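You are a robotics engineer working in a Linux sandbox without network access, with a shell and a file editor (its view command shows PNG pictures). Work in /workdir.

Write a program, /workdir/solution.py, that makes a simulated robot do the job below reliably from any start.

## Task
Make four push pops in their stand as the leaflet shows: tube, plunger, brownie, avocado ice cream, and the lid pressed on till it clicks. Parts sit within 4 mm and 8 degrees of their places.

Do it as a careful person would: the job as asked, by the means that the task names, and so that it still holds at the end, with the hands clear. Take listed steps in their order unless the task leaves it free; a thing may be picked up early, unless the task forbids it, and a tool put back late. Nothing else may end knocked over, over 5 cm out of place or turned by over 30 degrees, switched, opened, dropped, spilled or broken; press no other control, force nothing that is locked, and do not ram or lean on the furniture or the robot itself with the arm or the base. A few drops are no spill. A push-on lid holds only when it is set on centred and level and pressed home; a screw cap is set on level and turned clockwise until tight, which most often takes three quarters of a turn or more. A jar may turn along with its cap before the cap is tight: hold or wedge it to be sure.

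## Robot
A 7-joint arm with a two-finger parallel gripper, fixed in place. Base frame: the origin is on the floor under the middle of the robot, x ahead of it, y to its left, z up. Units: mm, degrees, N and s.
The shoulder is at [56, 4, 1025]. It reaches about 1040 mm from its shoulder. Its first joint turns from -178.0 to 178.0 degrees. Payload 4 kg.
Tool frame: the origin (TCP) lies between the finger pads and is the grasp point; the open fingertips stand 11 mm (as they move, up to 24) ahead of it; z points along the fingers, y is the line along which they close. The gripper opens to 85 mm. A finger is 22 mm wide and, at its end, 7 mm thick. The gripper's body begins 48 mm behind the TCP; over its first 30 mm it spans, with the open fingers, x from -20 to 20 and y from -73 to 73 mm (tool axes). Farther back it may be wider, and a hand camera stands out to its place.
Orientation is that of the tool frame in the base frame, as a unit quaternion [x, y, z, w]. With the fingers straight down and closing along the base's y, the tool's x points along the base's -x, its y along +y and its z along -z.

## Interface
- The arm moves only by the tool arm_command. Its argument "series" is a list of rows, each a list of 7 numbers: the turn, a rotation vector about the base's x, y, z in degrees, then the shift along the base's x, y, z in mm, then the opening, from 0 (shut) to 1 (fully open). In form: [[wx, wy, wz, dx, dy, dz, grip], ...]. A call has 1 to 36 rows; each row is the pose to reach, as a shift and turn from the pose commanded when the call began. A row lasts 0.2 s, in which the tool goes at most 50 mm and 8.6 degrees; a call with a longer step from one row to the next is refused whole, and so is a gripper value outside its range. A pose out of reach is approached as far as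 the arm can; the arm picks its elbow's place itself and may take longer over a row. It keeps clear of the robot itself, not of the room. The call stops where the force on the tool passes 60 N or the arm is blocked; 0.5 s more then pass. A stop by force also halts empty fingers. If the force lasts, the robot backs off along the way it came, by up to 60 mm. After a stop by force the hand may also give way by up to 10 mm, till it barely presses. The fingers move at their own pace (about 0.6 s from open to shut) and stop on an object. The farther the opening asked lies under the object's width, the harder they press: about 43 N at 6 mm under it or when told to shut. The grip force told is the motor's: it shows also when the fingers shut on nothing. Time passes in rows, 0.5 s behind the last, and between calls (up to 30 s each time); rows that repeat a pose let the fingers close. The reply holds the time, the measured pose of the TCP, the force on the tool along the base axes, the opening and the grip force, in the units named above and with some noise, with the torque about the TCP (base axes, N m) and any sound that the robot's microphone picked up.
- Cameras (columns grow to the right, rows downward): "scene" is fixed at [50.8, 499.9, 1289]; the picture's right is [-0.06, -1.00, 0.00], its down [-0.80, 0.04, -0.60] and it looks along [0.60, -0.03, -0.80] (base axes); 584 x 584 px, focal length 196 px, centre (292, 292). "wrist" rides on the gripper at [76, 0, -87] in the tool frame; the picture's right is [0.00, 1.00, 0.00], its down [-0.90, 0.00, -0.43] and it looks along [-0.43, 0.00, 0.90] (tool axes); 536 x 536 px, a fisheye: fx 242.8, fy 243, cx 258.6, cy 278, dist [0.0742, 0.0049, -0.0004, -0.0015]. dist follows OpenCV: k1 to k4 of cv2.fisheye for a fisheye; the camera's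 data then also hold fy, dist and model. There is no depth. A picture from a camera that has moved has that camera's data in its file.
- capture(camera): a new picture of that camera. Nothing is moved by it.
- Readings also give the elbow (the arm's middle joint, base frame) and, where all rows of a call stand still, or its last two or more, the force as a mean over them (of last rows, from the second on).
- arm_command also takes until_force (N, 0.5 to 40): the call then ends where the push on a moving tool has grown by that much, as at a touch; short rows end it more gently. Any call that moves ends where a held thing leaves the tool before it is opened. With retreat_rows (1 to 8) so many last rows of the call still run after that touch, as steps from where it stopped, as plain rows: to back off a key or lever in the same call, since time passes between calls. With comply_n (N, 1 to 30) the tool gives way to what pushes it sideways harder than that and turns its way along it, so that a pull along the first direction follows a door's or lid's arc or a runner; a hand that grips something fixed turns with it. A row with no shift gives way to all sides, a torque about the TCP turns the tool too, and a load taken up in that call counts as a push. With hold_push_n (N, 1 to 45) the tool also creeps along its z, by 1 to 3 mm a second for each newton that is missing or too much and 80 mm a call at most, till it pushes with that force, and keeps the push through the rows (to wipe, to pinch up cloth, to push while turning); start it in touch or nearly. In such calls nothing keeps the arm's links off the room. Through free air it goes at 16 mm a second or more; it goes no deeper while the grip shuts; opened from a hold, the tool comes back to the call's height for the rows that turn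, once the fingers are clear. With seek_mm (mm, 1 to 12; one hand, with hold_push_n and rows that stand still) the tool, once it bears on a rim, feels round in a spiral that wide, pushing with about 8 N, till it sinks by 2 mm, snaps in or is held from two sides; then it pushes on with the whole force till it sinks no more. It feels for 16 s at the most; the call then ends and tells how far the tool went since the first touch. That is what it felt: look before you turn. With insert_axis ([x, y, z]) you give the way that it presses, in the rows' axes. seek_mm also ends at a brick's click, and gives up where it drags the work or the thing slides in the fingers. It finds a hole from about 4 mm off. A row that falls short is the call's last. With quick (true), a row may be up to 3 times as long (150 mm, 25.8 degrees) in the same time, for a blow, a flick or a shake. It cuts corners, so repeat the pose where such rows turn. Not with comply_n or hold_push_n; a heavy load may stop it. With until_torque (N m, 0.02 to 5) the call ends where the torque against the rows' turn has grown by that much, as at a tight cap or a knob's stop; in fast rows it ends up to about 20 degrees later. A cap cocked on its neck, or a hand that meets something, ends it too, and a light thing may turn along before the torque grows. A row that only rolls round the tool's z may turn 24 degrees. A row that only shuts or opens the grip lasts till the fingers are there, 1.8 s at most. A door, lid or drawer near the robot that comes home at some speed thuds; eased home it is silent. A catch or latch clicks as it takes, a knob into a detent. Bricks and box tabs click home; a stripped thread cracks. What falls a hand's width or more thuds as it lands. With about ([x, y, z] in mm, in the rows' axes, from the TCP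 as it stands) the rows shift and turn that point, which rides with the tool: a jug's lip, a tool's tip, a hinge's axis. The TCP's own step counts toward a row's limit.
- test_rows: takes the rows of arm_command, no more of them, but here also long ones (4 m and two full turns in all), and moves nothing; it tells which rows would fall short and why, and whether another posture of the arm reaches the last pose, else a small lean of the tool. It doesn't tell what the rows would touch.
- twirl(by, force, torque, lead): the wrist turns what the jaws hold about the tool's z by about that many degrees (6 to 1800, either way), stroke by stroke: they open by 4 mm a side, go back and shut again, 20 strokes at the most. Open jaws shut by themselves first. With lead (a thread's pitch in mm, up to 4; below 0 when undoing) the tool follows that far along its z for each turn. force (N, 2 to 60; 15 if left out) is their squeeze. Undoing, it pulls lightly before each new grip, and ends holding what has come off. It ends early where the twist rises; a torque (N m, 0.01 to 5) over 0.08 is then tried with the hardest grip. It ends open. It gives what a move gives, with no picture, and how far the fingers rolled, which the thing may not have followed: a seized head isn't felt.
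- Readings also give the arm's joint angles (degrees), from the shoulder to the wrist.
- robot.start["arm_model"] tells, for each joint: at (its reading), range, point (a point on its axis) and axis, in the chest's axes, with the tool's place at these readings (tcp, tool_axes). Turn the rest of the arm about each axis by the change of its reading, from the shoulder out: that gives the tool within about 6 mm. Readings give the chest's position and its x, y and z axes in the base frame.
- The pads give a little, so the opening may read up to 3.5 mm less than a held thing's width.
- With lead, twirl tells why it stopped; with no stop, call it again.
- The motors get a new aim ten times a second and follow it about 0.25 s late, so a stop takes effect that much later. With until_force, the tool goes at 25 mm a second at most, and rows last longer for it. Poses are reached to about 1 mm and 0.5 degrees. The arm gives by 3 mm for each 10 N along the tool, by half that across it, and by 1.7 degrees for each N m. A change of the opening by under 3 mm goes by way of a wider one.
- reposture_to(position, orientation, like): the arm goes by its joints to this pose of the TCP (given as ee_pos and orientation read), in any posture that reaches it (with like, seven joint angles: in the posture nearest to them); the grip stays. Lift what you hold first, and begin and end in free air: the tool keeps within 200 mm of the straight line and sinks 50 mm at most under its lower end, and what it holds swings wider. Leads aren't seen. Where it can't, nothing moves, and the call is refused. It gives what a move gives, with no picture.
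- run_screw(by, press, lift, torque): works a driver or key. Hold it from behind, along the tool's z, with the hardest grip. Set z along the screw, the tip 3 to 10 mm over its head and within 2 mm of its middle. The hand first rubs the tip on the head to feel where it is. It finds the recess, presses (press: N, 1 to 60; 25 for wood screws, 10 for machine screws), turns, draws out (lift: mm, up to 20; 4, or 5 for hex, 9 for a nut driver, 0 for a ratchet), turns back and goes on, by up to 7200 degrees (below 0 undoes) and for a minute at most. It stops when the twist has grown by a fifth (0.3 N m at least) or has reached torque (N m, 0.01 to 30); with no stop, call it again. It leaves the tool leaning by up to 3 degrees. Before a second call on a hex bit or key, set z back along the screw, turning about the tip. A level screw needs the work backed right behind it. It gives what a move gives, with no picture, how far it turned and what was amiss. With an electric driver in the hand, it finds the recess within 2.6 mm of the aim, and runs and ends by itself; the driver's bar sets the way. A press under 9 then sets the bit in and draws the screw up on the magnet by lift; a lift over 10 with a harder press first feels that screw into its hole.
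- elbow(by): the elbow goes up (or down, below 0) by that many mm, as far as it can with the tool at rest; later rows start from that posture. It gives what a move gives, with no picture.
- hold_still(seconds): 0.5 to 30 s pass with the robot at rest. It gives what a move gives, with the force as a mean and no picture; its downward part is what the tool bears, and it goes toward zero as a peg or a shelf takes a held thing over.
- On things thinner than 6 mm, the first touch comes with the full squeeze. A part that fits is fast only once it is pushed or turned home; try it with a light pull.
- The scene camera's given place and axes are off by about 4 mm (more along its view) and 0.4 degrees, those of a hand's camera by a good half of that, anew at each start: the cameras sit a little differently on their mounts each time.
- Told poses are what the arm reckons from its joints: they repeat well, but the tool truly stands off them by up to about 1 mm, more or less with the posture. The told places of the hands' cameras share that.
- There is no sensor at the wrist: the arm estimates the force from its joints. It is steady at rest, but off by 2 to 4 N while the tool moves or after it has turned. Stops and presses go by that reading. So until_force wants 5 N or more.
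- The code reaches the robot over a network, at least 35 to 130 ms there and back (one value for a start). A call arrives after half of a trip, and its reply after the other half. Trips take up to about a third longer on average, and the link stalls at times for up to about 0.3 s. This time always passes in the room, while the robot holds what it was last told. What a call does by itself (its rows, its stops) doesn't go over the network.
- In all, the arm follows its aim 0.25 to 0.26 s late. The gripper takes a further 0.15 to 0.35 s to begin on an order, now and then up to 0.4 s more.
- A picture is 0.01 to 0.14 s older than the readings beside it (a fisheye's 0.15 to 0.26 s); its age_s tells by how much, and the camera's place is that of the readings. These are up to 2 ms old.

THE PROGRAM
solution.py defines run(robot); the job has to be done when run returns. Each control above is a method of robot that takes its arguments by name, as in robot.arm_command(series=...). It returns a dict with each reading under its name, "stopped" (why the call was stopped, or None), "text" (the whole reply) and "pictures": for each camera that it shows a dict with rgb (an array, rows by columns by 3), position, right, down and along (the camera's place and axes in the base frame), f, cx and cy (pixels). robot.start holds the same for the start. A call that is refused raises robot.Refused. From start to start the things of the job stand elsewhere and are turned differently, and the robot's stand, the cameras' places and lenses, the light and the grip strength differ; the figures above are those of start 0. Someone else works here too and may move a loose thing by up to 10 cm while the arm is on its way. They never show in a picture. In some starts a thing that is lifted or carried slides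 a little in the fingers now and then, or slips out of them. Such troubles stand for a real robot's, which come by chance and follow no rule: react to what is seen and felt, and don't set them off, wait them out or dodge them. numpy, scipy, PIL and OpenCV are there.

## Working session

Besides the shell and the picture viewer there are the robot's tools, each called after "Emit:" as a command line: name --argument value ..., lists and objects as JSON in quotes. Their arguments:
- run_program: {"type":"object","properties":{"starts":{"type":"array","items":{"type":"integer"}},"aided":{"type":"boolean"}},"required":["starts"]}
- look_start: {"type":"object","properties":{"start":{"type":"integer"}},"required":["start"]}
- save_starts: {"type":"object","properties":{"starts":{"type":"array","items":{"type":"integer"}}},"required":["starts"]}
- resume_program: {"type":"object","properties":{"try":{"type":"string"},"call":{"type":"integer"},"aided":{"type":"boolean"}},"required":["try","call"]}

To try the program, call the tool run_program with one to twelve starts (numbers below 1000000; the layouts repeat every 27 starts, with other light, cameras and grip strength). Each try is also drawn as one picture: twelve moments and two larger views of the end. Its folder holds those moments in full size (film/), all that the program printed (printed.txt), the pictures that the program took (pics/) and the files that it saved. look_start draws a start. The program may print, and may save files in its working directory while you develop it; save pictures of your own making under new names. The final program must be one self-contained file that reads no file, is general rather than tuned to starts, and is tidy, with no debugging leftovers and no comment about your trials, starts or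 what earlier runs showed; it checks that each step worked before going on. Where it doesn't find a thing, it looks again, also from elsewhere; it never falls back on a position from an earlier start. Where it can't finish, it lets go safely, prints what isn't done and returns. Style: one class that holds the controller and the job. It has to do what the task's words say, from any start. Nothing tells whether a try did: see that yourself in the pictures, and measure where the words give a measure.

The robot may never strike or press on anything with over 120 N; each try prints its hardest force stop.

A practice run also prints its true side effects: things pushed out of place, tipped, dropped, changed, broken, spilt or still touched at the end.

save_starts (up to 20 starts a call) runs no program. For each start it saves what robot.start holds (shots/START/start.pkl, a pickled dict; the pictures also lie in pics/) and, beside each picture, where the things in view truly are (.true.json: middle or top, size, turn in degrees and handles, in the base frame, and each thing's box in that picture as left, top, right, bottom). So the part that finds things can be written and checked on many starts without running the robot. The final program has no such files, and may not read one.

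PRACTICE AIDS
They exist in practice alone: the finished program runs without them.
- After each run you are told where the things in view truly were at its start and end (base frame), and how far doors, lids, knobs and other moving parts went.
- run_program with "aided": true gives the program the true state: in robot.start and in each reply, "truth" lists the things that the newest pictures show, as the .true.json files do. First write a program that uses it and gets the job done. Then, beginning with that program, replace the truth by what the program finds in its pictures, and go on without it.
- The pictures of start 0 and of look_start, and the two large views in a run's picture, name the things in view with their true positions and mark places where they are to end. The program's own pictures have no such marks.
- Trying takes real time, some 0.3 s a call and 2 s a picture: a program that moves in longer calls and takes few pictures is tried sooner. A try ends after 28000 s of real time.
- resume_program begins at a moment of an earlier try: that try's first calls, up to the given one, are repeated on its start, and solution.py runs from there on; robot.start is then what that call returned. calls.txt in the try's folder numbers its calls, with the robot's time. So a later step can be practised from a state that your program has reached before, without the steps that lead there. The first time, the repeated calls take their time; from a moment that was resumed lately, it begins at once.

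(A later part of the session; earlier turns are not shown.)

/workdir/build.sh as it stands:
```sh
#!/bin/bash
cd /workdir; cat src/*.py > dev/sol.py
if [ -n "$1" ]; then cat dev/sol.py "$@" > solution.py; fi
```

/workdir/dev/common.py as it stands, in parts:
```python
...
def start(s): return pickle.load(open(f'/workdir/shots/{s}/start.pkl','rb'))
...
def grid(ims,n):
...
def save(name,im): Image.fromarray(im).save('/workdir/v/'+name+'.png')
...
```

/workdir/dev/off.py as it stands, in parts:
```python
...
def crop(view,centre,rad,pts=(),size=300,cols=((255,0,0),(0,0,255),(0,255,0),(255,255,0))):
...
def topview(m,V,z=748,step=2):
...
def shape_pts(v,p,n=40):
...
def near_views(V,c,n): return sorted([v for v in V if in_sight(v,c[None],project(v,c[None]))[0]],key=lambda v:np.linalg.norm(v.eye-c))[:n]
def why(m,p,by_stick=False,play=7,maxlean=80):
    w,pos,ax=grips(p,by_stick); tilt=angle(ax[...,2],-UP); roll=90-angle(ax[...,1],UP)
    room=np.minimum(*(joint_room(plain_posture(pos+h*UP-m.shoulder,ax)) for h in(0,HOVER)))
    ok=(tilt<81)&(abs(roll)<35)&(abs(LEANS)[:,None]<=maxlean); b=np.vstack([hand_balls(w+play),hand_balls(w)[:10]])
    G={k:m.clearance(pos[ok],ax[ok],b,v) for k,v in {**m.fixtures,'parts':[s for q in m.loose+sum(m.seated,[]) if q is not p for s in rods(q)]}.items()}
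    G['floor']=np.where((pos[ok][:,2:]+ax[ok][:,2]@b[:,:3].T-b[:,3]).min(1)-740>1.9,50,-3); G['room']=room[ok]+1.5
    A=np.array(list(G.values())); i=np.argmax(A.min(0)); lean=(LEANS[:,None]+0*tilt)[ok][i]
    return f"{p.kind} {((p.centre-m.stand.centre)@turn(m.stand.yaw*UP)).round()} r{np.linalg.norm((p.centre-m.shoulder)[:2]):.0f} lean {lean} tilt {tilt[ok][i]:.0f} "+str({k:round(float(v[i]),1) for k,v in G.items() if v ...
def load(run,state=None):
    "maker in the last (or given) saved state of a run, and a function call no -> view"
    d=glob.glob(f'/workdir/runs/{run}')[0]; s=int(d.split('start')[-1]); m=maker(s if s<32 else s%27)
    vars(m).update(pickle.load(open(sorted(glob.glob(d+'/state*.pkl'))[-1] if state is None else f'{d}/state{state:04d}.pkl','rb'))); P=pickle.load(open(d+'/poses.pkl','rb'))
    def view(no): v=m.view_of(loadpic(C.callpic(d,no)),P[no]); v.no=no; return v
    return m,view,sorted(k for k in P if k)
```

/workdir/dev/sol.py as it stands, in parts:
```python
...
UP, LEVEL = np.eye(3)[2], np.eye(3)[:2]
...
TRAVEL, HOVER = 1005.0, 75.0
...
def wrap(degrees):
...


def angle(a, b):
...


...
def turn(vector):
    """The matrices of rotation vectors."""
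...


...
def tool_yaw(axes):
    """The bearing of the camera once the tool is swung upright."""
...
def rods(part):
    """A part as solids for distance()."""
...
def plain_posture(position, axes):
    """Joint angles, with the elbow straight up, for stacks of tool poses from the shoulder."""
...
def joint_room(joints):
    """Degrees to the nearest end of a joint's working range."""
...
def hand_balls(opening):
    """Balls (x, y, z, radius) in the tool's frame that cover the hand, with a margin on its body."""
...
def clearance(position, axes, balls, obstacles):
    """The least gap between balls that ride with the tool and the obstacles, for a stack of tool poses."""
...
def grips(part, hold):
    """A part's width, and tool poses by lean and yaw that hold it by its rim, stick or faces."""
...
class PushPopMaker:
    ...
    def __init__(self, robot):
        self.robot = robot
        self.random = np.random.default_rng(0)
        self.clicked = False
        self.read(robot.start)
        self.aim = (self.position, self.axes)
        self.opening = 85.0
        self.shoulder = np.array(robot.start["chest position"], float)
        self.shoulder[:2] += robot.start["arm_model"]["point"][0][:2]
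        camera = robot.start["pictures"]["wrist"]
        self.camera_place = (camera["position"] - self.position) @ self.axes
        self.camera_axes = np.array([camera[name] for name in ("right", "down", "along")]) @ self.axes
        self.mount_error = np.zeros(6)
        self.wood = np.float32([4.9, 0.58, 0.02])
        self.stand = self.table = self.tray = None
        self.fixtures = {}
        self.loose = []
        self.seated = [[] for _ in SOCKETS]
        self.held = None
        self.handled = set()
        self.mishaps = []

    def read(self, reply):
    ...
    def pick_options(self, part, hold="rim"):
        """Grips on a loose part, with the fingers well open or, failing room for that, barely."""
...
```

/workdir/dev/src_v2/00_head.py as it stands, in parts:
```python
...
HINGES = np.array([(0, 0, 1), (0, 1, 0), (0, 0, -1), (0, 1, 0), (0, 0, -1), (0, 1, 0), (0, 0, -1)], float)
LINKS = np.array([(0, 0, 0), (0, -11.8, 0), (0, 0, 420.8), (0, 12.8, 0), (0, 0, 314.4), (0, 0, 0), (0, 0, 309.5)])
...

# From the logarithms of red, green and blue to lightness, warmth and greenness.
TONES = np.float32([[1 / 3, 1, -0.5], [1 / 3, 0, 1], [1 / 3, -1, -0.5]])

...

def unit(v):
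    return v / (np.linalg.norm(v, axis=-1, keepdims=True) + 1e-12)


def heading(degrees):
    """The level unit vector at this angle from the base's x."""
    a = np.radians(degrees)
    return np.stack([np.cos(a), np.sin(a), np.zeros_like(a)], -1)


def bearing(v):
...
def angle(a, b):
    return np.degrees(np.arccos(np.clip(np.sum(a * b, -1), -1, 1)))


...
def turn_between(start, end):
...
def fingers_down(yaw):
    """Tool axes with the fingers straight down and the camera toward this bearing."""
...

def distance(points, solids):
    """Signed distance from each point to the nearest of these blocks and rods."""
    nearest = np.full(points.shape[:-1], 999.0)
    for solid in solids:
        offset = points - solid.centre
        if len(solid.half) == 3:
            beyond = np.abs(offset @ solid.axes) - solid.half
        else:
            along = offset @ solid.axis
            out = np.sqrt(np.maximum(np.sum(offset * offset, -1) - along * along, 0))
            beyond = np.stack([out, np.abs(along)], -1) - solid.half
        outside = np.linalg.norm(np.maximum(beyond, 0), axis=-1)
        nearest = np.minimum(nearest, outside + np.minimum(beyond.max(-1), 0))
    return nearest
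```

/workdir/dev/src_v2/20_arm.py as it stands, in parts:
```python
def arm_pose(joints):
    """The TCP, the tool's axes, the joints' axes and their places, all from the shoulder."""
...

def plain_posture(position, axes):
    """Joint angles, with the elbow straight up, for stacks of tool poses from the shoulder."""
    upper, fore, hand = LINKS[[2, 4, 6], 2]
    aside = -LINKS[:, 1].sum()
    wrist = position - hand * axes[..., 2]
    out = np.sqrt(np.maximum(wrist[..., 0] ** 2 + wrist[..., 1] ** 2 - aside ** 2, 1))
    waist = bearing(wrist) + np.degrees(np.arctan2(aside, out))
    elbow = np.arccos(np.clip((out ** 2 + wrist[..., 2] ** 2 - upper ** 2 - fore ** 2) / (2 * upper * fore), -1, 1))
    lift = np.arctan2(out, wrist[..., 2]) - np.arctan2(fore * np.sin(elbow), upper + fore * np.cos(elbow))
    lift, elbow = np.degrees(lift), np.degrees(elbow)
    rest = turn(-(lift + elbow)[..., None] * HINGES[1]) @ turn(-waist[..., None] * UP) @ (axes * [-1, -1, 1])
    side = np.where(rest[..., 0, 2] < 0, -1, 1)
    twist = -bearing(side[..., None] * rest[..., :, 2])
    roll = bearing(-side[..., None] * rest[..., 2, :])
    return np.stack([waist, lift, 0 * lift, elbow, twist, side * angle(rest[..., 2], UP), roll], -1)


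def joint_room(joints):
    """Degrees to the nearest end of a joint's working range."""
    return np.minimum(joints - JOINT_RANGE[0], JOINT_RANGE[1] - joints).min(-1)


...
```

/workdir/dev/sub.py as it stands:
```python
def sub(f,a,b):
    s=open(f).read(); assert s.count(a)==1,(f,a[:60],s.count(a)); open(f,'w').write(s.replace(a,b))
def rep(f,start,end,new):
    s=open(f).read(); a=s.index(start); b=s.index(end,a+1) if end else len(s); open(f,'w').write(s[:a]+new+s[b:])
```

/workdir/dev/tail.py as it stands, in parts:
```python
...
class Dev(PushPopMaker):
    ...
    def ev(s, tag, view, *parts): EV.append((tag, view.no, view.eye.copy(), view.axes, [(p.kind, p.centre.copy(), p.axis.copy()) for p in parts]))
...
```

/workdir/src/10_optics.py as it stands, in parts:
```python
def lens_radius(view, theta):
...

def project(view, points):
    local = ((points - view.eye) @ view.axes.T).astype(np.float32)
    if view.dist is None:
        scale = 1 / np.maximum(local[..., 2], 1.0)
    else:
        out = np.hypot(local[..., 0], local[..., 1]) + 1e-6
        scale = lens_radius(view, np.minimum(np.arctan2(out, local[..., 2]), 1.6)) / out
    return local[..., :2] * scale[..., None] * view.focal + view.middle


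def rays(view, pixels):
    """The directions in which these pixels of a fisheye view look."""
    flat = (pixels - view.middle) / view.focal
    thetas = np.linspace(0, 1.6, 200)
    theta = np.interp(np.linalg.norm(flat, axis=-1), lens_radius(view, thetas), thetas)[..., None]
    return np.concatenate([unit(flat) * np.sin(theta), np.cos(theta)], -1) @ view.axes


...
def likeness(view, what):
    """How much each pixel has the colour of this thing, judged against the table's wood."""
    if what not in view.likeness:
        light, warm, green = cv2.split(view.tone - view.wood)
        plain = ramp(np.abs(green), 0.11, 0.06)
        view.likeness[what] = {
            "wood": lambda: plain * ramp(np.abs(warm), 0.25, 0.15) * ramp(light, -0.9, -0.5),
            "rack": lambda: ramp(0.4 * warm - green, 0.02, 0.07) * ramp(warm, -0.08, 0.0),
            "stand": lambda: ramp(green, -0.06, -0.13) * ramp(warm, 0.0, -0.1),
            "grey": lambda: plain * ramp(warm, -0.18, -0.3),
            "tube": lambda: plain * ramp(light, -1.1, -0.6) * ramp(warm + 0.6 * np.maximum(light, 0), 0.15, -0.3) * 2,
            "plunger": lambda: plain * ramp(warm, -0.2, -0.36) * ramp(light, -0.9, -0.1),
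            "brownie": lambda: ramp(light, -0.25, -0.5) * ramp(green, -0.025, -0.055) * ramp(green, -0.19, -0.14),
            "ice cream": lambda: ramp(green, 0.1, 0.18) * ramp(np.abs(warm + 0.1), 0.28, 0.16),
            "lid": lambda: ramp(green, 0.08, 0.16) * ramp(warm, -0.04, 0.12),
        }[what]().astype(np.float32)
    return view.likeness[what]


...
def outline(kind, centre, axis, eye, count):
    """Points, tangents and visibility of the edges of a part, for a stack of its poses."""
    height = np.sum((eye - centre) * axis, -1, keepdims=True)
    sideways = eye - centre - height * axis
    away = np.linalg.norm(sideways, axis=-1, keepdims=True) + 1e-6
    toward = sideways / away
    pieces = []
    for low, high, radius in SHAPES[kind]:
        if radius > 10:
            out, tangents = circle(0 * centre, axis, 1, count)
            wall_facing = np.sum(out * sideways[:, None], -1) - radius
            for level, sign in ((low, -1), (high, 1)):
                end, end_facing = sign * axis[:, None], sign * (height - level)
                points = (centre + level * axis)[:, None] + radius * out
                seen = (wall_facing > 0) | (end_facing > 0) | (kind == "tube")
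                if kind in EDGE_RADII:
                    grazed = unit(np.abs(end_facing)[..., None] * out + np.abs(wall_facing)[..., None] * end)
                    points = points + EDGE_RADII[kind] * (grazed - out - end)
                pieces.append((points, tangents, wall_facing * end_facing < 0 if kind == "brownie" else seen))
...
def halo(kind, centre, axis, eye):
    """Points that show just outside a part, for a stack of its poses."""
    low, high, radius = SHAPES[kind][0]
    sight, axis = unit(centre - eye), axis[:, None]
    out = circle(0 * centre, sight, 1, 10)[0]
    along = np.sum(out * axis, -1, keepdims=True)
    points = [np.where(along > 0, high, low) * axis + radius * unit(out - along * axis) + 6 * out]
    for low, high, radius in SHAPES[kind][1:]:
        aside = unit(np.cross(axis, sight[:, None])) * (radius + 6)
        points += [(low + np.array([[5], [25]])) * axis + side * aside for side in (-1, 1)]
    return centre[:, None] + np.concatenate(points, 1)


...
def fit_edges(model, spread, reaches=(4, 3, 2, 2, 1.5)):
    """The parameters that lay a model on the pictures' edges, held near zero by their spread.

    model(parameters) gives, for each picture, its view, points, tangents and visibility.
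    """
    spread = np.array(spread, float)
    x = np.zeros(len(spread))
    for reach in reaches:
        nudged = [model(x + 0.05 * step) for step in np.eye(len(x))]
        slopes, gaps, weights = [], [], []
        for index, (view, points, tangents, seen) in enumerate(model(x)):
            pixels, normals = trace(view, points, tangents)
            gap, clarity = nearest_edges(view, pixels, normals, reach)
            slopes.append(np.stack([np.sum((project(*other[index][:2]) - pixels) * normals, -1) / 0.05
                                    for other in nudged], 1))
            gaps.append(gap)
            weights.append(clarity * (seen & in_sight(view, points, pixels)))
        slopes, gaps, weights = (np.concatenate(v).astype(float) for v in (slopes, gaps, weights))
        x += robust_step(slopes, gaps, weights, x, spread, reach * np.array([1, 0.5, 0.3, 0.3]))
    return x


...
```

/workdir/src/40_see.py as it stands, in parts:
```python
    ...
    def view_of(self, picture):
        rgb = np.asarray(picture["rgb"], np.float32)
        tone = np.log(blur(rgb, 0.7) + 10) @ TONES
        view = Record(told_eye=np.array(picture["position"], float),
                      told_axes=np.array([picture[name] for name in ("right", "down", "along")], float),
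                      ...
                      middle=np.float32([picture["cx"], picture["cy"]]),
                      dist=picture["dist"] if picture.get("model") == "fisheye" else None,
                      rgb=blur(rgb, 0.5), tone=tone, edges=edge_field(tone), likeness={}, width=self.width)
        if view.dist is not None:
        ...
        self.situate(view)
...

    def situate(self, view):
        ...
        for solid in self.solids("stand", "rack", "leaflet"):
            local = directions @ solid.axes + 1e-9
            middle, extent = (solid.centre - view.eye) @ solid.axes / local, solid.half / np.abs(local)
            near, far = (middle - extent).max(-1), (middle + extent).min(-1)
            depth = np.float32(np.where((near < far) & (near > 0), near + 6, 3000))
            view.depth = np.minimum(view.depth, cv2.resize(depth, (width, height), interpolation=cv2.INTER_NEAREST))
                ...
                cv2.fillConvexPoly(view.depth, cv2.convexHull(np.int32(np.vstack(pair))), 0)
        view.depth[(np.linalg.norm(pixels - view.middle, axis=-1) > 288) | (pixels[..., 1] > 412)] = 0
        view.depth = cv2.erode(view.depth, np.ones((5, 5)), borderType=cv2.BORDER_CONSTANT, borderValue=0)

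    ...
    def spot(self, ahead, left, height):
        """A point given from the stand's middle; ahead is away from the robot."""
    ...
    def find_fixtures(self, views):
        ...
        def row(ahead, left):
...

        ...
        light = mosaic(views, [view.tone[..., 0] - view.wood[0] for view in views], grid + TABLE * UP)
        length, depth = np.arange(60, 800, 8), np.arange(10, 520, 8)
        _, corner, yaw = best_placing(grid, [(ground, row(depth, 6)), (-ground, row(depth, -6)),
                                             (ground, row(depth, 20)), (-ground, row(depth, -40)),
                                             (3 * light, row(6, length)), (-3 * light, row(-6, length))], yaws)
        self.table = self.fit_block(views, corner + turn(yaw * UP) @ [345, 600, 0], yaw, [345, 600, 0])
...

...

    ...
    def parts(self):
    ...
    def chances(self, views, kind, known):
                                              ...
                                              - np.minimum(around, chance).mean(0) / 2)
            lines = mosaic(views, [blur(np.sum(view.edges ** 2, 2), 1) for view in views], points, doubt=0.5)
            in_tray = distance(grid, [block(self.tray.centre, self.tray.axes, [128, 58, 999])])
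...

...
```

```bash
cd /workdir; f() { sed -n "/$2/,/$3/p" runs/016_start$1/log.txt | sed 's/the force on the tool changed.*"\]/FORCE/' | cut -c1-150; echo; }; f 13 'PLAN #204' 'STOCK'; f 6 'PLAN #239' '#277'; f 9 'pick #101' 'lower #1022'; f 6 'pick #6[89]' 'NOTE'; f 2 'pick #5' 'seat'; f 11 'PLAN #255' 'pick #329'
```

```text
PLAN #204 plunger [-187.8  -91.5  761.6] -> [130.  150.  763.3] cost 2.0 lean 106.9 w 8+14 tilt 28 40s
  grip #216 w 9.9 [-0.2  0.   0.5]
  pick #217 True corr [-0.3  0.5  0.1] w 9.9
  held #221  [-0.8  0.9 -0.5] lean 0.1 [0.58, 0.38, 0.51] z 836.2 p[  0.8  -1.2 823. ]/75
  held #225  [0.1 0.1 0. ] lean 0.0 [0.58, 0.24, 0.55] z 783.1 p[  1.7  -1.3 770. ]/75
  held #230  [-0.  -0.1 -0. ] lean 0.1 [0.58, 0.25, 0.53] z 782.6 p[  1.7  -1.5 769. ]/75
  #232 arm_command ["stopped in row 7: FORCE z 796.3 F [-2.5, -0.1, 0.9] w 9.9
  held #235  [-0.  0. -0.] lean 0.0 [0.58, 0.24, 0.5] z 782.3 p[  1.1  -1.7 769. ]/75
  #237 arm_command ["stopped in row 7: FORCE z 796.0 F [0.6, 0.6, 3.6] w 9.9
  lower #237 FAILED
  #242 arm_command ["stopped in row 7: FORCE z 797.2 F [-1.8, -0.1, 1.6] w 9.9
STOCK #258 4 missing [0, 0, 0, 0, 0] min score 0.53

PLAN #239 plunger [-178.8  -59.8  761.6] -> [-190.   230.   763.1] cost 1.8 lean -123.6 w 8+14 tilt 16 53s
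  grip #251 w 9.9 [ 0.1  0.  -0.4]
  pick #252 True corr [ 0.8 -0.   0. ] w 9.9
  held #256  [-0.8 -0.6 -0.5] lean 0.0 [0.49, 0.42, 0.35] z 836.8 p[ -0.1   2.1 824. ]/74
  held #260  [-0.1 -0.1 -0.1] lean 0.0 [0.48, 0.43, 0.35] z 782.9 p[ -0.4   2.1 769. ]/74
  #262 arm_command ["stopped in row 7: FORCE z 795.1 F [-0.4, -0.7, 1.3] w 9.9
  held #265  [-0.1  0.  -0.1] lean 0.0 [0.47, 0.43, 0.35] z 782.7 p[ -0.2   2.3 769. ]/74
  #267 arm_command ["stopped in row 7: FORCE z 795.0 F [1.1, 1.4, 3.8] w 9.9
  held #270  [-0.1 -0.  -0.1] lean 0.1 [0.47, 0.47, 0.35] z 782.6 p[  0.6   2.3 769. ]/75
  #272 arm_command ["stopped in row 7: FORCE z 795.0 F [1.4, -1.3, 3.2] w 9.9
  lower #272 FAILED
  #277 arm_command ["stopped in row 7: FORCE z 796.2 F [0.2, 0.4, 1.1] w 9.9


  pick #690 True corr [-0.5 -0.8 -0.3] w 56.1
  held #694  [-0.2  0.4  0.1] lean -0.1 [0.74, 0.76, 0.85] z 961.5 b[  0.8  -1.  844. ]/0 a[ -0.5   0.5 870. ]/0 t[  0.2   1.1 855. ]/0 p[  0.2  -0.3 
    shift #694 [0.8 0.6 0.2]
  held #698  [-0.   0.1 -0. ] lean 0.0 [0.76, 0.78, 0.84] z 906.2 b[ -0.6  -1.6 844. ]/0 a[ -2.   -0.1 870. ]/0 t[ -1.2   0.6 855. ]/0 p[ -1.3  -0.8 7
    shift #698 [0.9 0.8 0.2]
  lower #700 True
  #704 arm_command ['heard: snap', "stopped in row 9: FORCE z 922.7 F [-0.3, 0.6, 4.0] w 0.0
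  NOTE pressed True

  pick #52 True corr [-0.3 -0.4  0.1] w 49.6
  held #56  [-0.   0.3 -0.1] lean 0.3 [0.78, 0.64, 1.6] z 929.4 t[ -0.3   0.9 929. ]/0
    shift #56 [ 0.3 -0.2 -0.3]
  held #60  [ 0. -0. -0.] lean 0.1 [0.78, 0.65, 1.69] z 874.5 t[  0.1   0.4 874. ]/1
    shift #60 [-0.2 -0.3  0. ]
  #62 arm_command ["stopped in row 7: FORCE z 890.4 F [0.2, -0.1, 0.8] w 49.6
  lower #62 True
    shift #69 [-0.1 -0.3  0.2]
    shift #72 [-0.2 -0.3 -0.2]
  sit #72 tube [0.5 0.2] e 0.65 c 0.56
  sit #0 mouth [0.5 0.1] e 0 c 0
  seat #72 tube 0 ok t[ -0.5   1.1 855. ]/0
  pick #518 True corr [0.3 1.  0.3] w 41.5
  held #522  [-1.2  0.3  0.1] lean 0.0 [0.7, 0.82, 0.93] z 971.8 t[ -0.4  -0.  855. ]/0 b[ -0.4  -0.  972. ]/0 p[ -1.4  -1.  797. ]/0
    shift #522 [-0.7  0.1  0.1]
  held #526  [-0.   0.   0.1] lean 0.1 [0.7, 0.82, 0.93] z 917.0 t[  0.6   0.4 855. ]/0 b[ -0.4  -0.6 917. ]/0 p[ -0.4  -0.6 797. ]/0
    shift #526 [-0.7  0.5  0.2]
  centre [-0.1 -0.2 -0.1] 0 [-0.1 -0.2 -0.1]
  lower #528 True
    shift #535 [0.2 0.  0.4]
    shift #538 [0.2 0.1 0.2]
  sit #538 brownie [-1. -1.] e 0.76 c 0.89
  sit #0 mouth [-0.6 -0.6] e 0 c 0
  seat #538 brownie 3 ok t[ -0.4   0.1 855. ]/0 b[ -1.4  -0.9 844. ]/0 p[ -1.4  -0.9 797. ]/0
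  pick #551 True corr [-0.6  0.7  0.1] w 41.5
  held #555  [ 0.1  0.3 -0.1] lean 0.3 [0.68, 0.75, 0.93] z 971.2 a[ -0.2   0.8 971. ]/0 b[ -0.2  -0.2 844. ]/0 t[ -1.2   0.8 855. ]/0 p[ -1.2   0.8 7
    shift #555 [ 0.3 -0.6 -0.2]
  held #559  [ 0.1  0.1 -0.1] lean 0.1 [0.67, 0.74, 0.93] z 916.1 a[ -0.4   0.4 916. ]/0 b[ -0.4   0.4 844. ]/0 t[ -1.4   1.4 855. ]/0 p[ -1.4   1.4 7
    shift #559 [ 0.5 -0.2 -0.1]
  centre [ 0.4 -0.   0.2] 1 [-0.1 -0.   0.4]
  lower #562 True
    shift #569 [-0.2 -0.2  0.3]
    shift #572 [-0.5 -0.2 -0.1]
  sit #572 ice cream [0.3 0.1] e 0.73 c 0.93
  sit #0 mouth [0.3 0.1] e 0 c 0
  seat #572 ice cream 0 ok a[  0.5   0.1 870. ]/0 b[  0.5   0.1 844. ]/0 t[ -0.5   1.1 855. ]/0 p[ -0.5   1.1 797. ]/0
  pick #585 True corr [-0.1 -0.1  0.1] w 41.5
  held #589  [1.9 0.6 1. ] lean 0.1 [0.65, 0.72, 0.93] z 969.1 a[ -1.7  -0.1 967. ]/0 b[ -2.7  -1.1 844. ]/0 t[ -1.7  -1.1 855. ]/0 p[ -2.7  -0.1 797.
    shift #589 [ 0.1 -0.1 -0.1]
  held #593  [-0.2 -0.1  0.3] lean 0.1 [0.66, 0.74, 0.92] z 914.1 a[ -1.4  -0.6 913. ]/0 b[ -0.4   0.4 844. ]/0 t[  0.6   0.4 855. ]/0 p[ -0.4   1.4 7
    shift #593 [ 0.3 -0.  -0. ]
  centre [ 0.2 -0.2 -0.6] 0 [ 0.2 -0.2 -0.6]
  lower #595 True
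    shift #602 [-0.1 -0.7  0.2]
    shift #605 [-0.3 -0.2  0.1]
  sit #605 ice cream [-0.6 -0.4] e 0.75 c 0.93
  sit #0 mouth [0.5 0.3] e 0 c 0
  seat #605 ice cream 1 ok a[ -0.4   0.1 870. ]/0 b[ -0.4   0.1 844. ]/0 t[  0.6   0.1 855. ]/0 p[ -0.4   1.1 797. ]/0

PLAN #255 plunger [ -85.5 -131.5  761.6] -> [ 50.  230.  763.2] cost 1.3 lean 95.0 w 7+14 tilt 21 39s
  grip #267 w 7.1 [-0.   0.  -0.2]
  pick #268 True corr [0.1 0.1 0. ] w 7.1
  held #272  [0.1 0.1 0.1] lean -0.4 [0.61, 0.78, 0.81] z 838.4 p[ -0.1   0.  830. ]/74
  held #276  [ 0.  -0.  -0.1] lean -0.1 [0.61, 0.79, 0.81] z 783.2 p[ -0.4  -0.4 775. ]/74
  lower #278 True
STOCK #294 4 missing [0, 0, 0, 0, 0] min score 0.62
    found plunger [ 56.4 239.7 761.2] tilt 75 sc 0.62 p[ 27.9 -11.3 753. ]/74
PLAN #294 plunger [ 56.4 239.7 761.2] -> 3 cost 1.2 lean -20.0 w 43+14 tilt 55 4s
  GONE #300 plunger [ 57.1 239.6 761.2] [1.0, -0.02, 0.0] z 844 
STOCK #314 4 missing [0, 0, 0, 0, 0] min score 0.61
    found plunger [  3.  271.3 761.6] tilt 74 sc 0.61 p[ -8.5 -29.6 753. ]/74
  pick #314 FAILED corr [ 0.5  0.4 -0. ] w 85.3
PLAN #314 plunger [  3.  271.3 761.6] -> 3 cost 3.3 lean -55.0 w 43+14 tilt 23 9s
  GONE #317 lid [ -2.  307.  745.5] [1.0, 0.05, 0.36] z 1005 
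STOCK #329 4 missing [0, 0, 0, 0, 0] min score 0.75
    found lid [-19.3 322.5 745.5] tilt 0 sc 0.75 
  pick #329 FAILED corr [ 0.5 -0.3 -0. ] w 85.3
```

```bash
cd /workdir; f() { sed -n "/$2/,/$3/p" runs/016_start$1/log.txt | sed 's/the force on the tool changed.*"\]/FORCE/' | cut -c1-190; echo; }; f 9 'PLAN #99' 'lower #1022'; grep -A8 "PLAN #677" runs/016_start6/log.txt | head -2; cd dev; python - <<'E'
from off import *
ims=[]
m,view,nos=load('016_start13',204); E={e[1]:e for e in pickle.load(open('/workdir/runs/016_start13/ev.pkl','rb')) if e[0]=='held'}
for n in (221,225):
    v=view(n); k,c,a=E[n][4][0]; ims.append(crop(v,c,60,[shape_pts(v,Record(kind=k,centre=c,axis=a))]))
m,view,nos=load('016_start9'); E={e[1]:e for e in pickle.load(open('/workdir/runs/016_start9/ev.pkl','rb')) if e[0]=='held'}
for n in [n for n in E if 1005<n<1024]:
    v=view(n); k,c,a=E[n][4][0]; ims.append(crop(v,c,50,[shape_pts(v,Record(kind=k,centre=c,axis=a))]))
m,view,nos=load('016_start11',294)
for n in [n for n in nos if 283<n<318][::2][:7]: ims.append(crop(view(n),m.spot(20,260,750),100))
print([n for n in nos if 283<n<318][::2]); save('a',grid(ims,4))
E
```

```text
PLAN #996 lid [  3.9 312.6 745.5] -> 3 cost 0.1 lean -0.0 w 57+14 tilt 0 6s
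  grip #1008 w 56.8 [-0.9  0.  -0. ]
  pick #1009 True corr [-0.2 -2.  -0.2] w 56.8
  held #1013  [-0.2  0.3  0.1] lean 0.0 [0.78, 0.74, 0.87] z 961.0 t[ -0.5   0.5 855. ]/0 p[ -1.2  -0.2 797. ]/0 b[ -1.2  -0.2 844. ]/0 a[ -0.5   0.5 870. ]/0
    shift #1013 [0.6 0.2 0.2]
  held #1017  [-0.1  0.2 -0. ] lean 0.0 [0.78, 0.75, 0.86] z 905.9 t[ -1.5   0.  855. ]/0 p[ -2.3  -0.7 797. ]/0 b[ -2.3  -0.7 844. ]/0 a[ -1.5   0.  870. ]/0
    shift #1017 [0.8 0.3 0.3]
  #1019 arm_command ["stopped in row 9: FORCE z 908.2 F [-2.3, -1.0, 1.1] w 56.8
  held #1022 SLID [ 0.1 -0.1  0.2] lean 15.9 [0.81, 0.78, 0.93] z 905.3 t[ -1.4   0.3 855. ]/0 p[ -2.1  -0.4 797. ]/0 b[ -2.1  -0.4 844. ]/0 a[ -1.4   0.3 870. ]/0
    shift #1022 [0.6 0.4 0.3]
  lower #1022 FAILED

PLAN #677 lid [-92.9 236.3 745.5] -> 3 cost 0.0 lean -0.0 w 57+14 tilt 0 8s
  grip #689 w 56.1 [-0.3  0.  -0.2]
[285, 291, 297, 305, 311, 317]
```

View /workdir/v/a.png

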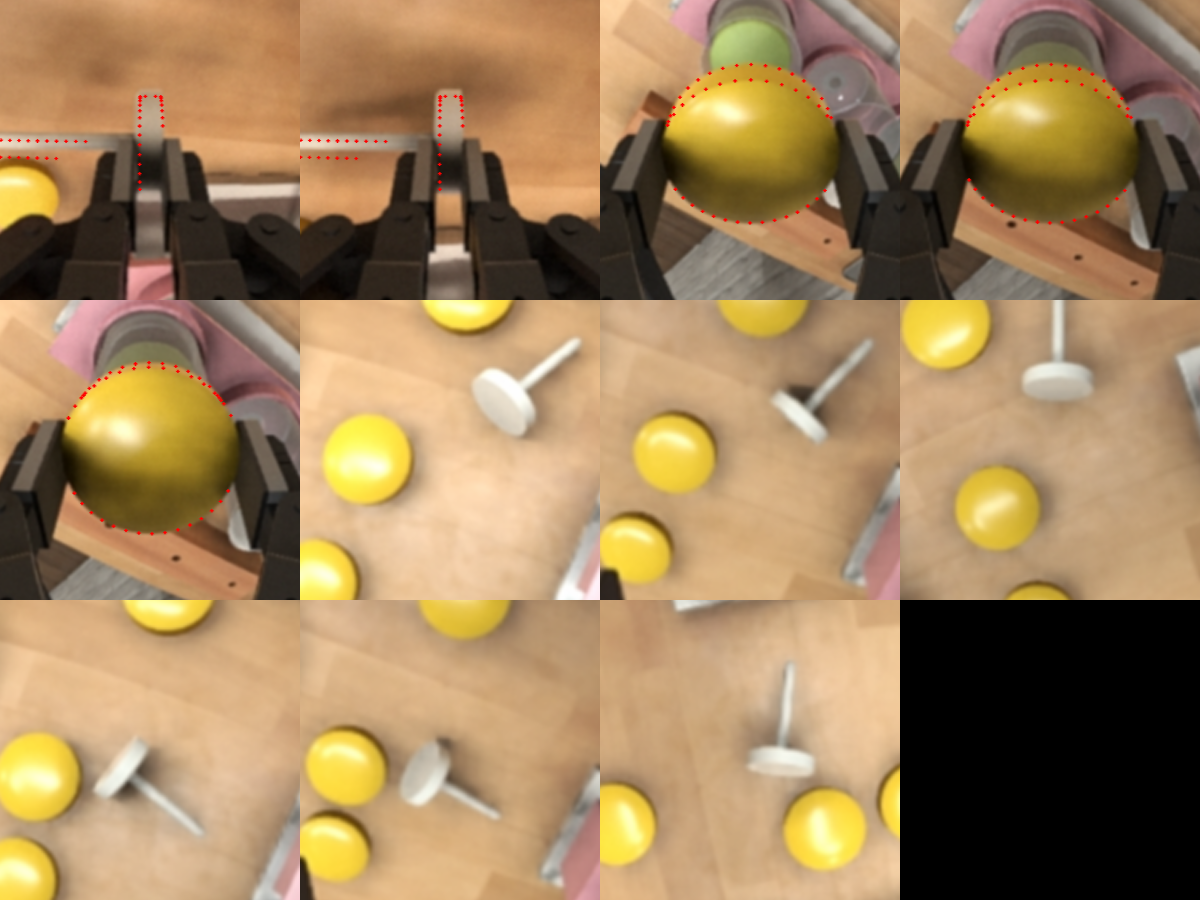

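```bash
cd /workdir/dev; export OMP_NUM_THREADS=1 OPENBLAS_NUM_THREADS=1; python - <<'E'
from off import *
ims=[]
for run,st in (('016_start11',473),('016_start13',401),('016_start14',39)):
    m,view,nos=load(run,st); V=[view(n) for n in [n for n in nos if n<=st][-12:]]
    ims.append(topview(m,V,step=2)[20:340,60:520]); 
    for p in m.loose:
        if p.kind=='plunger': print(run,(p.centre-m.stand.centre)@turn(m.stand.yaw*UP),p.axis@turn(m.stand.yaw*UP),p.score)
    print('base',(m.shoulder-m.stand.centre)@turn(m.stand.yaw*UP),'rack',(m.fixtures['rack'][0].centre-m.stand.centre)@turn(m.stand.yaw*UP))
    p=[p for p in m.loose if p.kind=='plunger'][0]; c=p.centre-25*p.axis if st>39 else m.spot(-140,160,760)
    ims.append(cv2.resize(np.hstack([crop(v,c,70,[],320) for v in near_views(V,c,2)]),(640,320)))
save('a',np.vstack([np.hstack(ims[i:i+2]) for i in (0,2,4)]))
E
```

```text
016_start11 [-107.95  -16.62  761.63] [0.27 0.92 0.27] 0.6056390547963713
base [-492.62    7.55 1024.7 ] rack [-154.95    4.9   740.  ]
016_start13 [-82.56  55.56 761.65] [0.41 0.87 0.29] 0.6116664348501285
base [-473.18   26.06 1024.8 ] rack [-136.13   11.28  740.  ]
016_start14 [-128.05  -21.49  812.74] [-0. -0.  1.] 0.7682094999243599
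016_start14 [-180.78   21.74  761.7 ] [0.27 0.92 0.29] 0.6054036674506873
016_start14 [-160.99  174.1   761.45] [0.48 0.83 0.26] 0.5577554077798772
016_start14 [239.17 135.56 760.75] [-0.87  0.1   0.48] 0.3570760432601593
base [-421.36  164.16 1024.9 ] rack [-122.99    9.86  740.  ]
```

View /workdir/v/a.png

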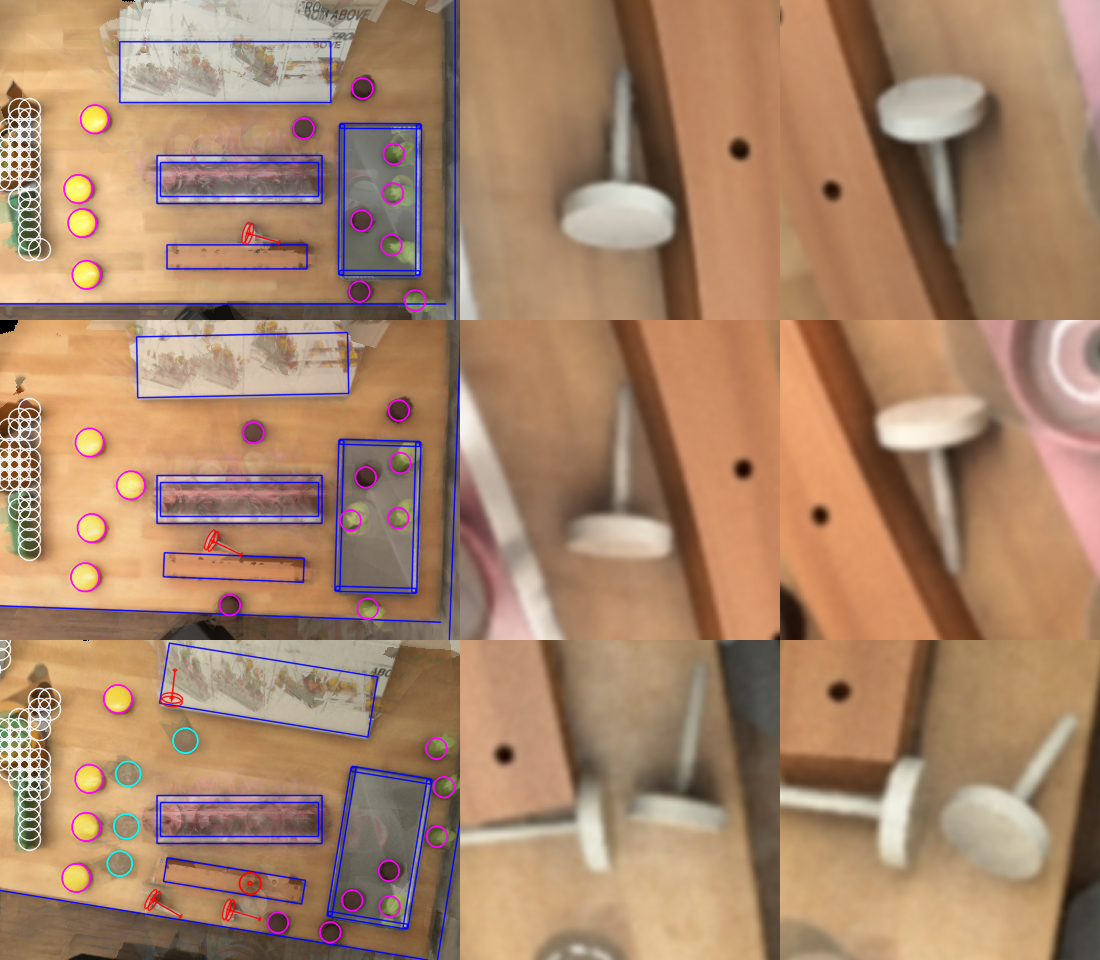

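```bash
cd /workdir/dev; export OMP_NUM_THREADS=1 OPENBLAS_NUM_THREADS=1; python - <<'E'
from sub import *
rep('off.py','def why(','def load(','''def why(m,p,hold='rim',play=7,n=3):
    w,pos,ax=grips(p,hold); tilt=angle(ax[...,2],-UP); roll=90-angle(ax[...,1],UP)
    J=plain_posture(pos-m.shoulder,ax); room=np.minimum(*(joint_room(plain_posture(pos+h*UP-m.shoulder,ax)) for h in(0,HOVER)))
    ok=(tilt<81)&(abs(roll)<35); b=np.vstack([hand_balls(w+play),hand_balls(w)[:10]])
    G={k:clearance(pos[ok],ax[ok],b,v) for k,v in {**m.fixtures,'parts':[s for q in m.parts() if q is not p for s in rods(q)]}.items()}
    G['floor']=np.where((pos[ok][:,2:]+ax[ok][:,2]@b[:,:3].T-b[:,3]).min(1)-740>1.9,50,-30); geo=np.array(list(G.values())).min(0); G['room']=room[ok]
    for i in np.argsort(-geo)[:n]: print(f"  {hold} tilt {tilt[ok][i]:.0f} cam {wrap(tool_yaw(ax[ok][i])-m.stand.yaw):.0f}",{k:round(float(v[i]),1) for k,v in G.items() if v[i]<8},J[ok][i].round())
''')
from off import *
print(np.array(C.start(0)['arm_model']['range']).T)
for run,st in (('016_start11',473),('016_start13',401)):
    m,view,nos=load(run,st); p=[p for p in m.loose if p.kind=='plunger'][0]; print(run)
    for h in('faces','stick'): why(m,p,h); print(h,[np.isfinite(o.cost).sum() for o in m.pick_options(p,h)])
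E
```

```text
[[-175. -126. -175.    2. -175. -117. -175.]
 [ 175.  126.  175.  145.  175.  117.  175.]]
016_start11
  faces tilt 17 cam 165 {'rack': 4.8, 'room': 5.6} [  28.   38.    0.  111.  -24.   42. -158.]
  faces tilt 22 cam 166 {'parts': 2.0, 'room': 3.0} [  28.   42.    0.  103.  -19.   52. -163.]
  faces tilt 16 cam 164 {'rack': 1.2} [  27.   34.    0.  119.  -32.   31. -150.]
faces [np.int64(2), np.int64(2)]
  stick tilt 23 cam -100 {'stand': -4.6, 'rack': -6.4, 'parts': 5.8} [  50.   46.    0.  100.   17.   54. -117.]
  stick tilt 20 cam -100 {'stand': -4.2, 'rack': -6.8, 'parts': 4.8} [  46.   45.    0.  101.   13.   52. -111.]
  stick tilt 25 cam -102 {'stand': -7.0, 'rack': -6.9, 'parts': 0.5} [ 29.  48.   0.  95. -11.  60. -79.]
stick [np.int64(0), np.int64(0)]
016_start13
  faces tilt 18 cam 156 {'rack': 5.7, 'parts': 2.7, 'room': -4.9} [  36.   36.    0.  116.  -32.   36. -166.]
  faces tilt 17 cam 155 {'rack': 2.4, 'room': -3.3} [  37.   33.    0.  124.  -42.   24. -157.]
  faces tilt 18 cam 153 {'rack': -0.5, 'room': 0.2} [  40.   31.    0.  131.  -70.   14. -131.]
faces [np.int64(0), np.int64(0)]
  stick tilt 8 cam 67 {'stand': -7.6, 'rack': -8.1, 'parts': -6.6} [ 48.  39.   0. 110.   0.  38.  66.]
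  stick tilt 8 cam -113 {'stand': -7.6, 'rack': -8.1, 'parts': -6.6} [  48.   39.    0.  110.    0.   38. -114.]
  stick tilt 19 cam 67 {'stand': -8.3, 'rack': -8.4, 'parts': 0.6} [ 36.  42.   0. 108. -21.  44.  96.]
stick [np.int64(0), np.int64(0)]
```

```bash
cd /workdir && grep -n "np.linalg.norm" src/*.py | grep -v "axis=-1" | grep "axis=" | cut -c1-170; cat > /tmp/e5.py <<'E'
import sys,re,glob; sys.path.insert(0,'dev')
from sub import *
H='src/00_head.py'; O='src/10_optics.py'; A='src/20_arm.py'; J='src/60_job.py'; S='src/40_see.py'; M='src/50_move.py'
def fix(s):
    out='';i=0
    while True:
        j=s.find('np.linalg.norm(',i)
        if j<0: return out+s[i:]
        k=j+15;d=1
        while d: d+={'(':1,')':-1}.get(s[k],0);k+=1
        out+=s[i:j]+'length('+re.sub(r', axis=-?\d$','',s[j+15:k-1])+')'; i=k
sub(S,'length, depth = np.arange','front, end = np.arange'); s=open(S).read().replace('row(depth,','row(end,').replace(', length))',', front))'); open(S,'w').write(s)
for f in glob.glob('src/*.py'): s=fix(open(f).read()); open(f,'w').write(s)
rep(H,'def unit(','def heading','''def dot(a, b):
    return np.einsum("...i,...i", a, b)


def length(v):
    return np.sqrt(dot(v, v))


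def unit(v):
    return v / (length(v)[..., None] + 1e-12)


''')
sub(H,'np.sum(a * b, -1)','dot(a, b)')
rep(H,'def distance(',None,'''def distance(points, solids):
    """Signed distance from each point to the nearest of these blocks and rods."""
    columns = np.ascontiguousarray(points.reshape(-1, 3).T, np.float32)
    nearest = np.full(columns.shape[1], 999, np.float32)
    for solid in solids:
        offset = columns - np.float32(solid.centre)[:, None]
        if len(solid.half) == 3:
            reach = np.abs(np.float32(solid.axes.T) @ offset)
        else:
            along = np.float32(solid.axis) @ offset
            reach = np.stack([np.sqrt(np.maximum(sum(offset * offset) - along * along, 0)), np.abs(along)])
        beyond = reach - np.float32(solid.half)[:, None]
        nearest = np.minimum(nearest, np.sqrt(sum(np.maximum(beyond, 0) ** 2)) + np.minimum(beyond.max(0), 0))
    return nearest.reshape(points.shape[:-1])


''')
rep(O,'def project(','def rays','''def project(view, points):
    x, y, z = np.float32(view.axes @ points.reshape(-1, 3).T - (view.axes @ view.eye)[:, None])
    if view.dist is None:
        scale = 1 / np.maximum(z, 1.0)
    else:
        out = np.sqrt(x * x + y * y) + 1e-6
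        scale = lens_radius(view, np.minimum(np.arctan2(out, z), 1.6)) / out
    pixels = [side * scale * focal + middle for side, focal, middle in zip((x, y), view.focal, view.middle)]
    return np.stack(pixels, -1).reshape(*points.shape[:-1], 2)


''')
sub(O,'height = np.sum((eye - centre) * axis, -1, keepdims=True)','height = dot(eye - centre, axis)[:, None]')
sub(O,'away = length(sideways, axis=-1, keepdims=True) + 1e-6','away = length(sideways)[:, None] + 1e-6')
sub(O,'np.sum(out * sideways[:, None], -1)','dot(out, sideways[:, None])')
sub(O,'np.sum(out * axis, -1, keepdims=True)','dot(out, axis)[..., None]')
sub(O,'np.sum((project(*other[index][:2]) - pixels) * normals, -1)','dot(project(*other[index][:2]) - pixels, normals)')
sub(O,'''    if what not in view.likeness:
''','''    if what not in view.likeness:
        view.likeness.clear()
''')
sub(S,'dist=picture["dist"] if','dist=np.float32(picture["dist"]) if')
sub(S,'np.sum(view.edges ** 2, 2)','dot(view.edges, view.edges)')
sub(S,'''            local = directions @ solid.axes + 1e-9
            middle, extent = (solid.centre - view.eye) @ solid.axes / local, solid.half / np.abs(local)
            near, far = (middle - extent).max(-1), (middle + extent).min(-1)
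''','''            pace = 1 / (np.tensordot(solid.axes, directions, (0, 2)) + 1e-9)
            middle = ((solid.centre - view.eye) @ solid.axes)[:, None, None] * pace
            extent = solid.half[:, None, None] * np.abs(pace)
            near, far = (middle - extent).max(0), (middle + extent).min(0)
''')
E
python /tmp/e5.py && ./build.sh && cd dev && export OMP_NUM_THREADS=1 OPENBLAS_NUM_THREADS=1; sed -i "s/'cumtime').print_stats(22)/'tottime').print_stats(14)/" t35.py; python t35.py | grep -v '^$' | cut -c1-110
```

```text
src/10_optics.py:45:    size = np.linalg.norm(field, axis=2)
src/40_see.py:87:        lines = mosaic(views, [np.linalg.norm(view.edges, axis=2) for view in views], grid + SOCKET_RIM * UP)
src/40_see.py:275:        return self.rated(views, posed(fit_edges(model, np.linalg.norm([*shifts, *leans], axis=1), reaches)))
src/50_move.py:192:        out = np.linalg.norm((grid - self.shoulder)[:, :2], axis=1)
src/50_move.py:197:            worth[np.linalg.norm(grid - spots[-1], axis=1) < 70] = -np.inf
import 79 79 MB 0.3
calib 235 229 MB 2.2
fix 243 232 MB 5.9
stock 320 258 MB 26.8
clutter 320 238 MB 26.9
         7952121 function calls (7951652 primitive calls) in 26.613 seconds
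   Ordered by: internal time
   List reduced from 704 to 14 due to restriction <14>
   ncalls  tottime  percall  cumtime  percall filename:lineno(function)
      935    3.520    0.004    3.520    0.004 {filter2D}
    83029    2.776    0.000    2.776    0.000 {built-in method numpy._core._multiarray_umath.c_einsum}
    19666    2.121    0.000    2.840    0.000 sol.py:171(project)
    18228    1.843    0.000    1.843    0.000 {remap}
    10145    1.755    0.000    5.350    0.001 sol.py:242(outline)
    13816    1.299    0.000    2.692    0.000 sol.py:234(circle)
     7308    1.029    0.000    3.673    0.001 sol.py:197(in_sight)
       42    0.905    0.022    5.889    0.140 sol.py:395(mosaic)
    58111    0.786    0.000    2.466    0.000 numeric.py:1556(cross)
      795    0.769    0.001    1.027    0.001 sol.py:149(distance)
    52981    0.615    0.000    3.253    0.000 sol.py:59(length)
   348775    0.588    0.000    0.922    0.000 numeric.py:1420(normalize_axis_tuple)
        5    0.549    0.110   20.886    4.177 sol.py:1021(find_parts)
    35419    0.463    0.000    0.463    0.000 {method 'reduce' of 'numpy.ufunc' objects}
```

```bash
cd /workdir && cat > /tmp/e6.py <<'E'
import sys,re,glob; sys.path.insert(0,'dev')
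from sub import *
H='src/00_head.py'; O='src/10_optics.py'; A='src/20_arm.py'; J='src/60_job.py'; S='src/40_see.py'; M='src/50_move.py'
rep(A,'def plain_posture(','def joint_room','''def ball_joint(frame):
    """The twist, bend and roll of three joints in a row that together give this turn."""
    side = np.where(frame[..., :1, 2] < 0, -1, 1)
    return -bearing(side * frame[..., :, 2]), side[..., 0] * angle(frame[..., 2], UP), bearing(-side * frame[..., 2, :])


def posture(position, axes, swivel):
    """Joint angles for stacks of tool poses from the shoulder, with the elbow swivelled from straight up."""
    upper, fore, hand = LINKS[[2, 4, 6], 2]
    wrist = position - hand * axes[..., 2]
    elbow = np.arccos(np.clip((dot(wrist, wrist) - upper ** 2 - fore ** 2) / (2 * upper * fore), -1, 1))
    lift = angle(unit(wrist), UP) - np.degrees(np.arctan2(fore * np.sin(elbow), upper + fore * np.cos(elbow)))
    facing, elbow = turn(bearing(wrist)[..., None] * UP), np.degrees(elbow)
    upper_arm = turn(swivel * unit(wrist)) @ facing @ turn(lift[..., None] * HINGES[1])
    forearm = upper_arm @ turn(elbow[..., None] * HINGES[3])
    twist, *shoulder = ball_joint(np.swapaxes(facing, -1, -2) @ upper_arm)
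    wrist_joints = ball_joint(np.swapaxes(forearm, -1, -2) @ (axes * [-1, -1, 1]))
    return np.stack([bearing(wrist) - twist, *shoulder, elbow, *wrist_joints], -1)


''')
sub(H,'''
# From the logarithms''','''SWIVELS = (0.0, -18.0, 18.0)

# From the logarithms''')
E
python /tmp/e6.py && ./build.sh && cd dev && python - <<'E'
from off import *
rng=np.random.default_rng(0)
for sw in ((0,0),(0,18),(18,-18)):
    R=[]
    for i in range(300):
        J=[]
        for s in sw:
            b=rng.uniform(-50,50); p=heading(b)*rng.uniform(270,640)-20*UP; a=fingers_down(b+rng.uniform(-165,165)); J.append(posture(p,a,s)); q=arm_pose(J[-1]); e=length(q[0]-p),length(turn_between(q[1],a))
        W=[arm_pose(J[0]+(J[1]-J[0])*t) for t in np.linspace(0,1,11)]
        R.append([min(w[0][2] for w in W)+20,max(angle(w[1][:,2],-UP) for w in W),*e,joint_room(J[1])])
    print(sw); print(np.percentile(R,[0,10,50,90,100],axis=0).T)
print(posture(np.array([400,0,-200.]),fingers_down(0.),18.),posture(np.array([400,0,-20.]),fingers_down(0.),18.),posture(np.array([620,0,-200.]),fingers_down(0.),18.))
E
```

```text
(0, 0)
[[-0.   -0.   -0.   -0.    0.  ]
 [ 0.    0.    0.    0.    0.  ]
 [ 1.    1.    1.    1.    1.  ]
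 [ 0.    0.    0.    0.    0.  ]
 [ 5.1  19.8  33.71 42.46 44.67]]
(0, 18)
[[-19.81 -10.25  -2.52  -0.     0.  ]
 [  0.53   1.16   2.6    6.38  16.17]
 [  4.61   5.22   8.77  16.84  19.13]
 [  0.     0.     0.     0.     0.  ]
 [ -8.14  19.61  32.86  41.49  43.06]]
(18, -18)
[[-55.91 -38.89 -20.88 -10.54  -2.7 ]
 [  0.69   4.15   7.94  14.02  19.52]
 [  4.6    5.24   8.15  15.94  19.24]
 [  0.     0.     0.     0.     0.  ]
 [ -8.6   19.43  33.21  41.54  43.  ]]
[-22.65  34.02 -32.19 113.13  27.35  40.45 -26.39] [-35.35  19.73 -47.86  96.97  15.43  70.18 -16.13] [ -9.64  55.1  -21.78  62.92  19.57  65.32 -11.68]
```

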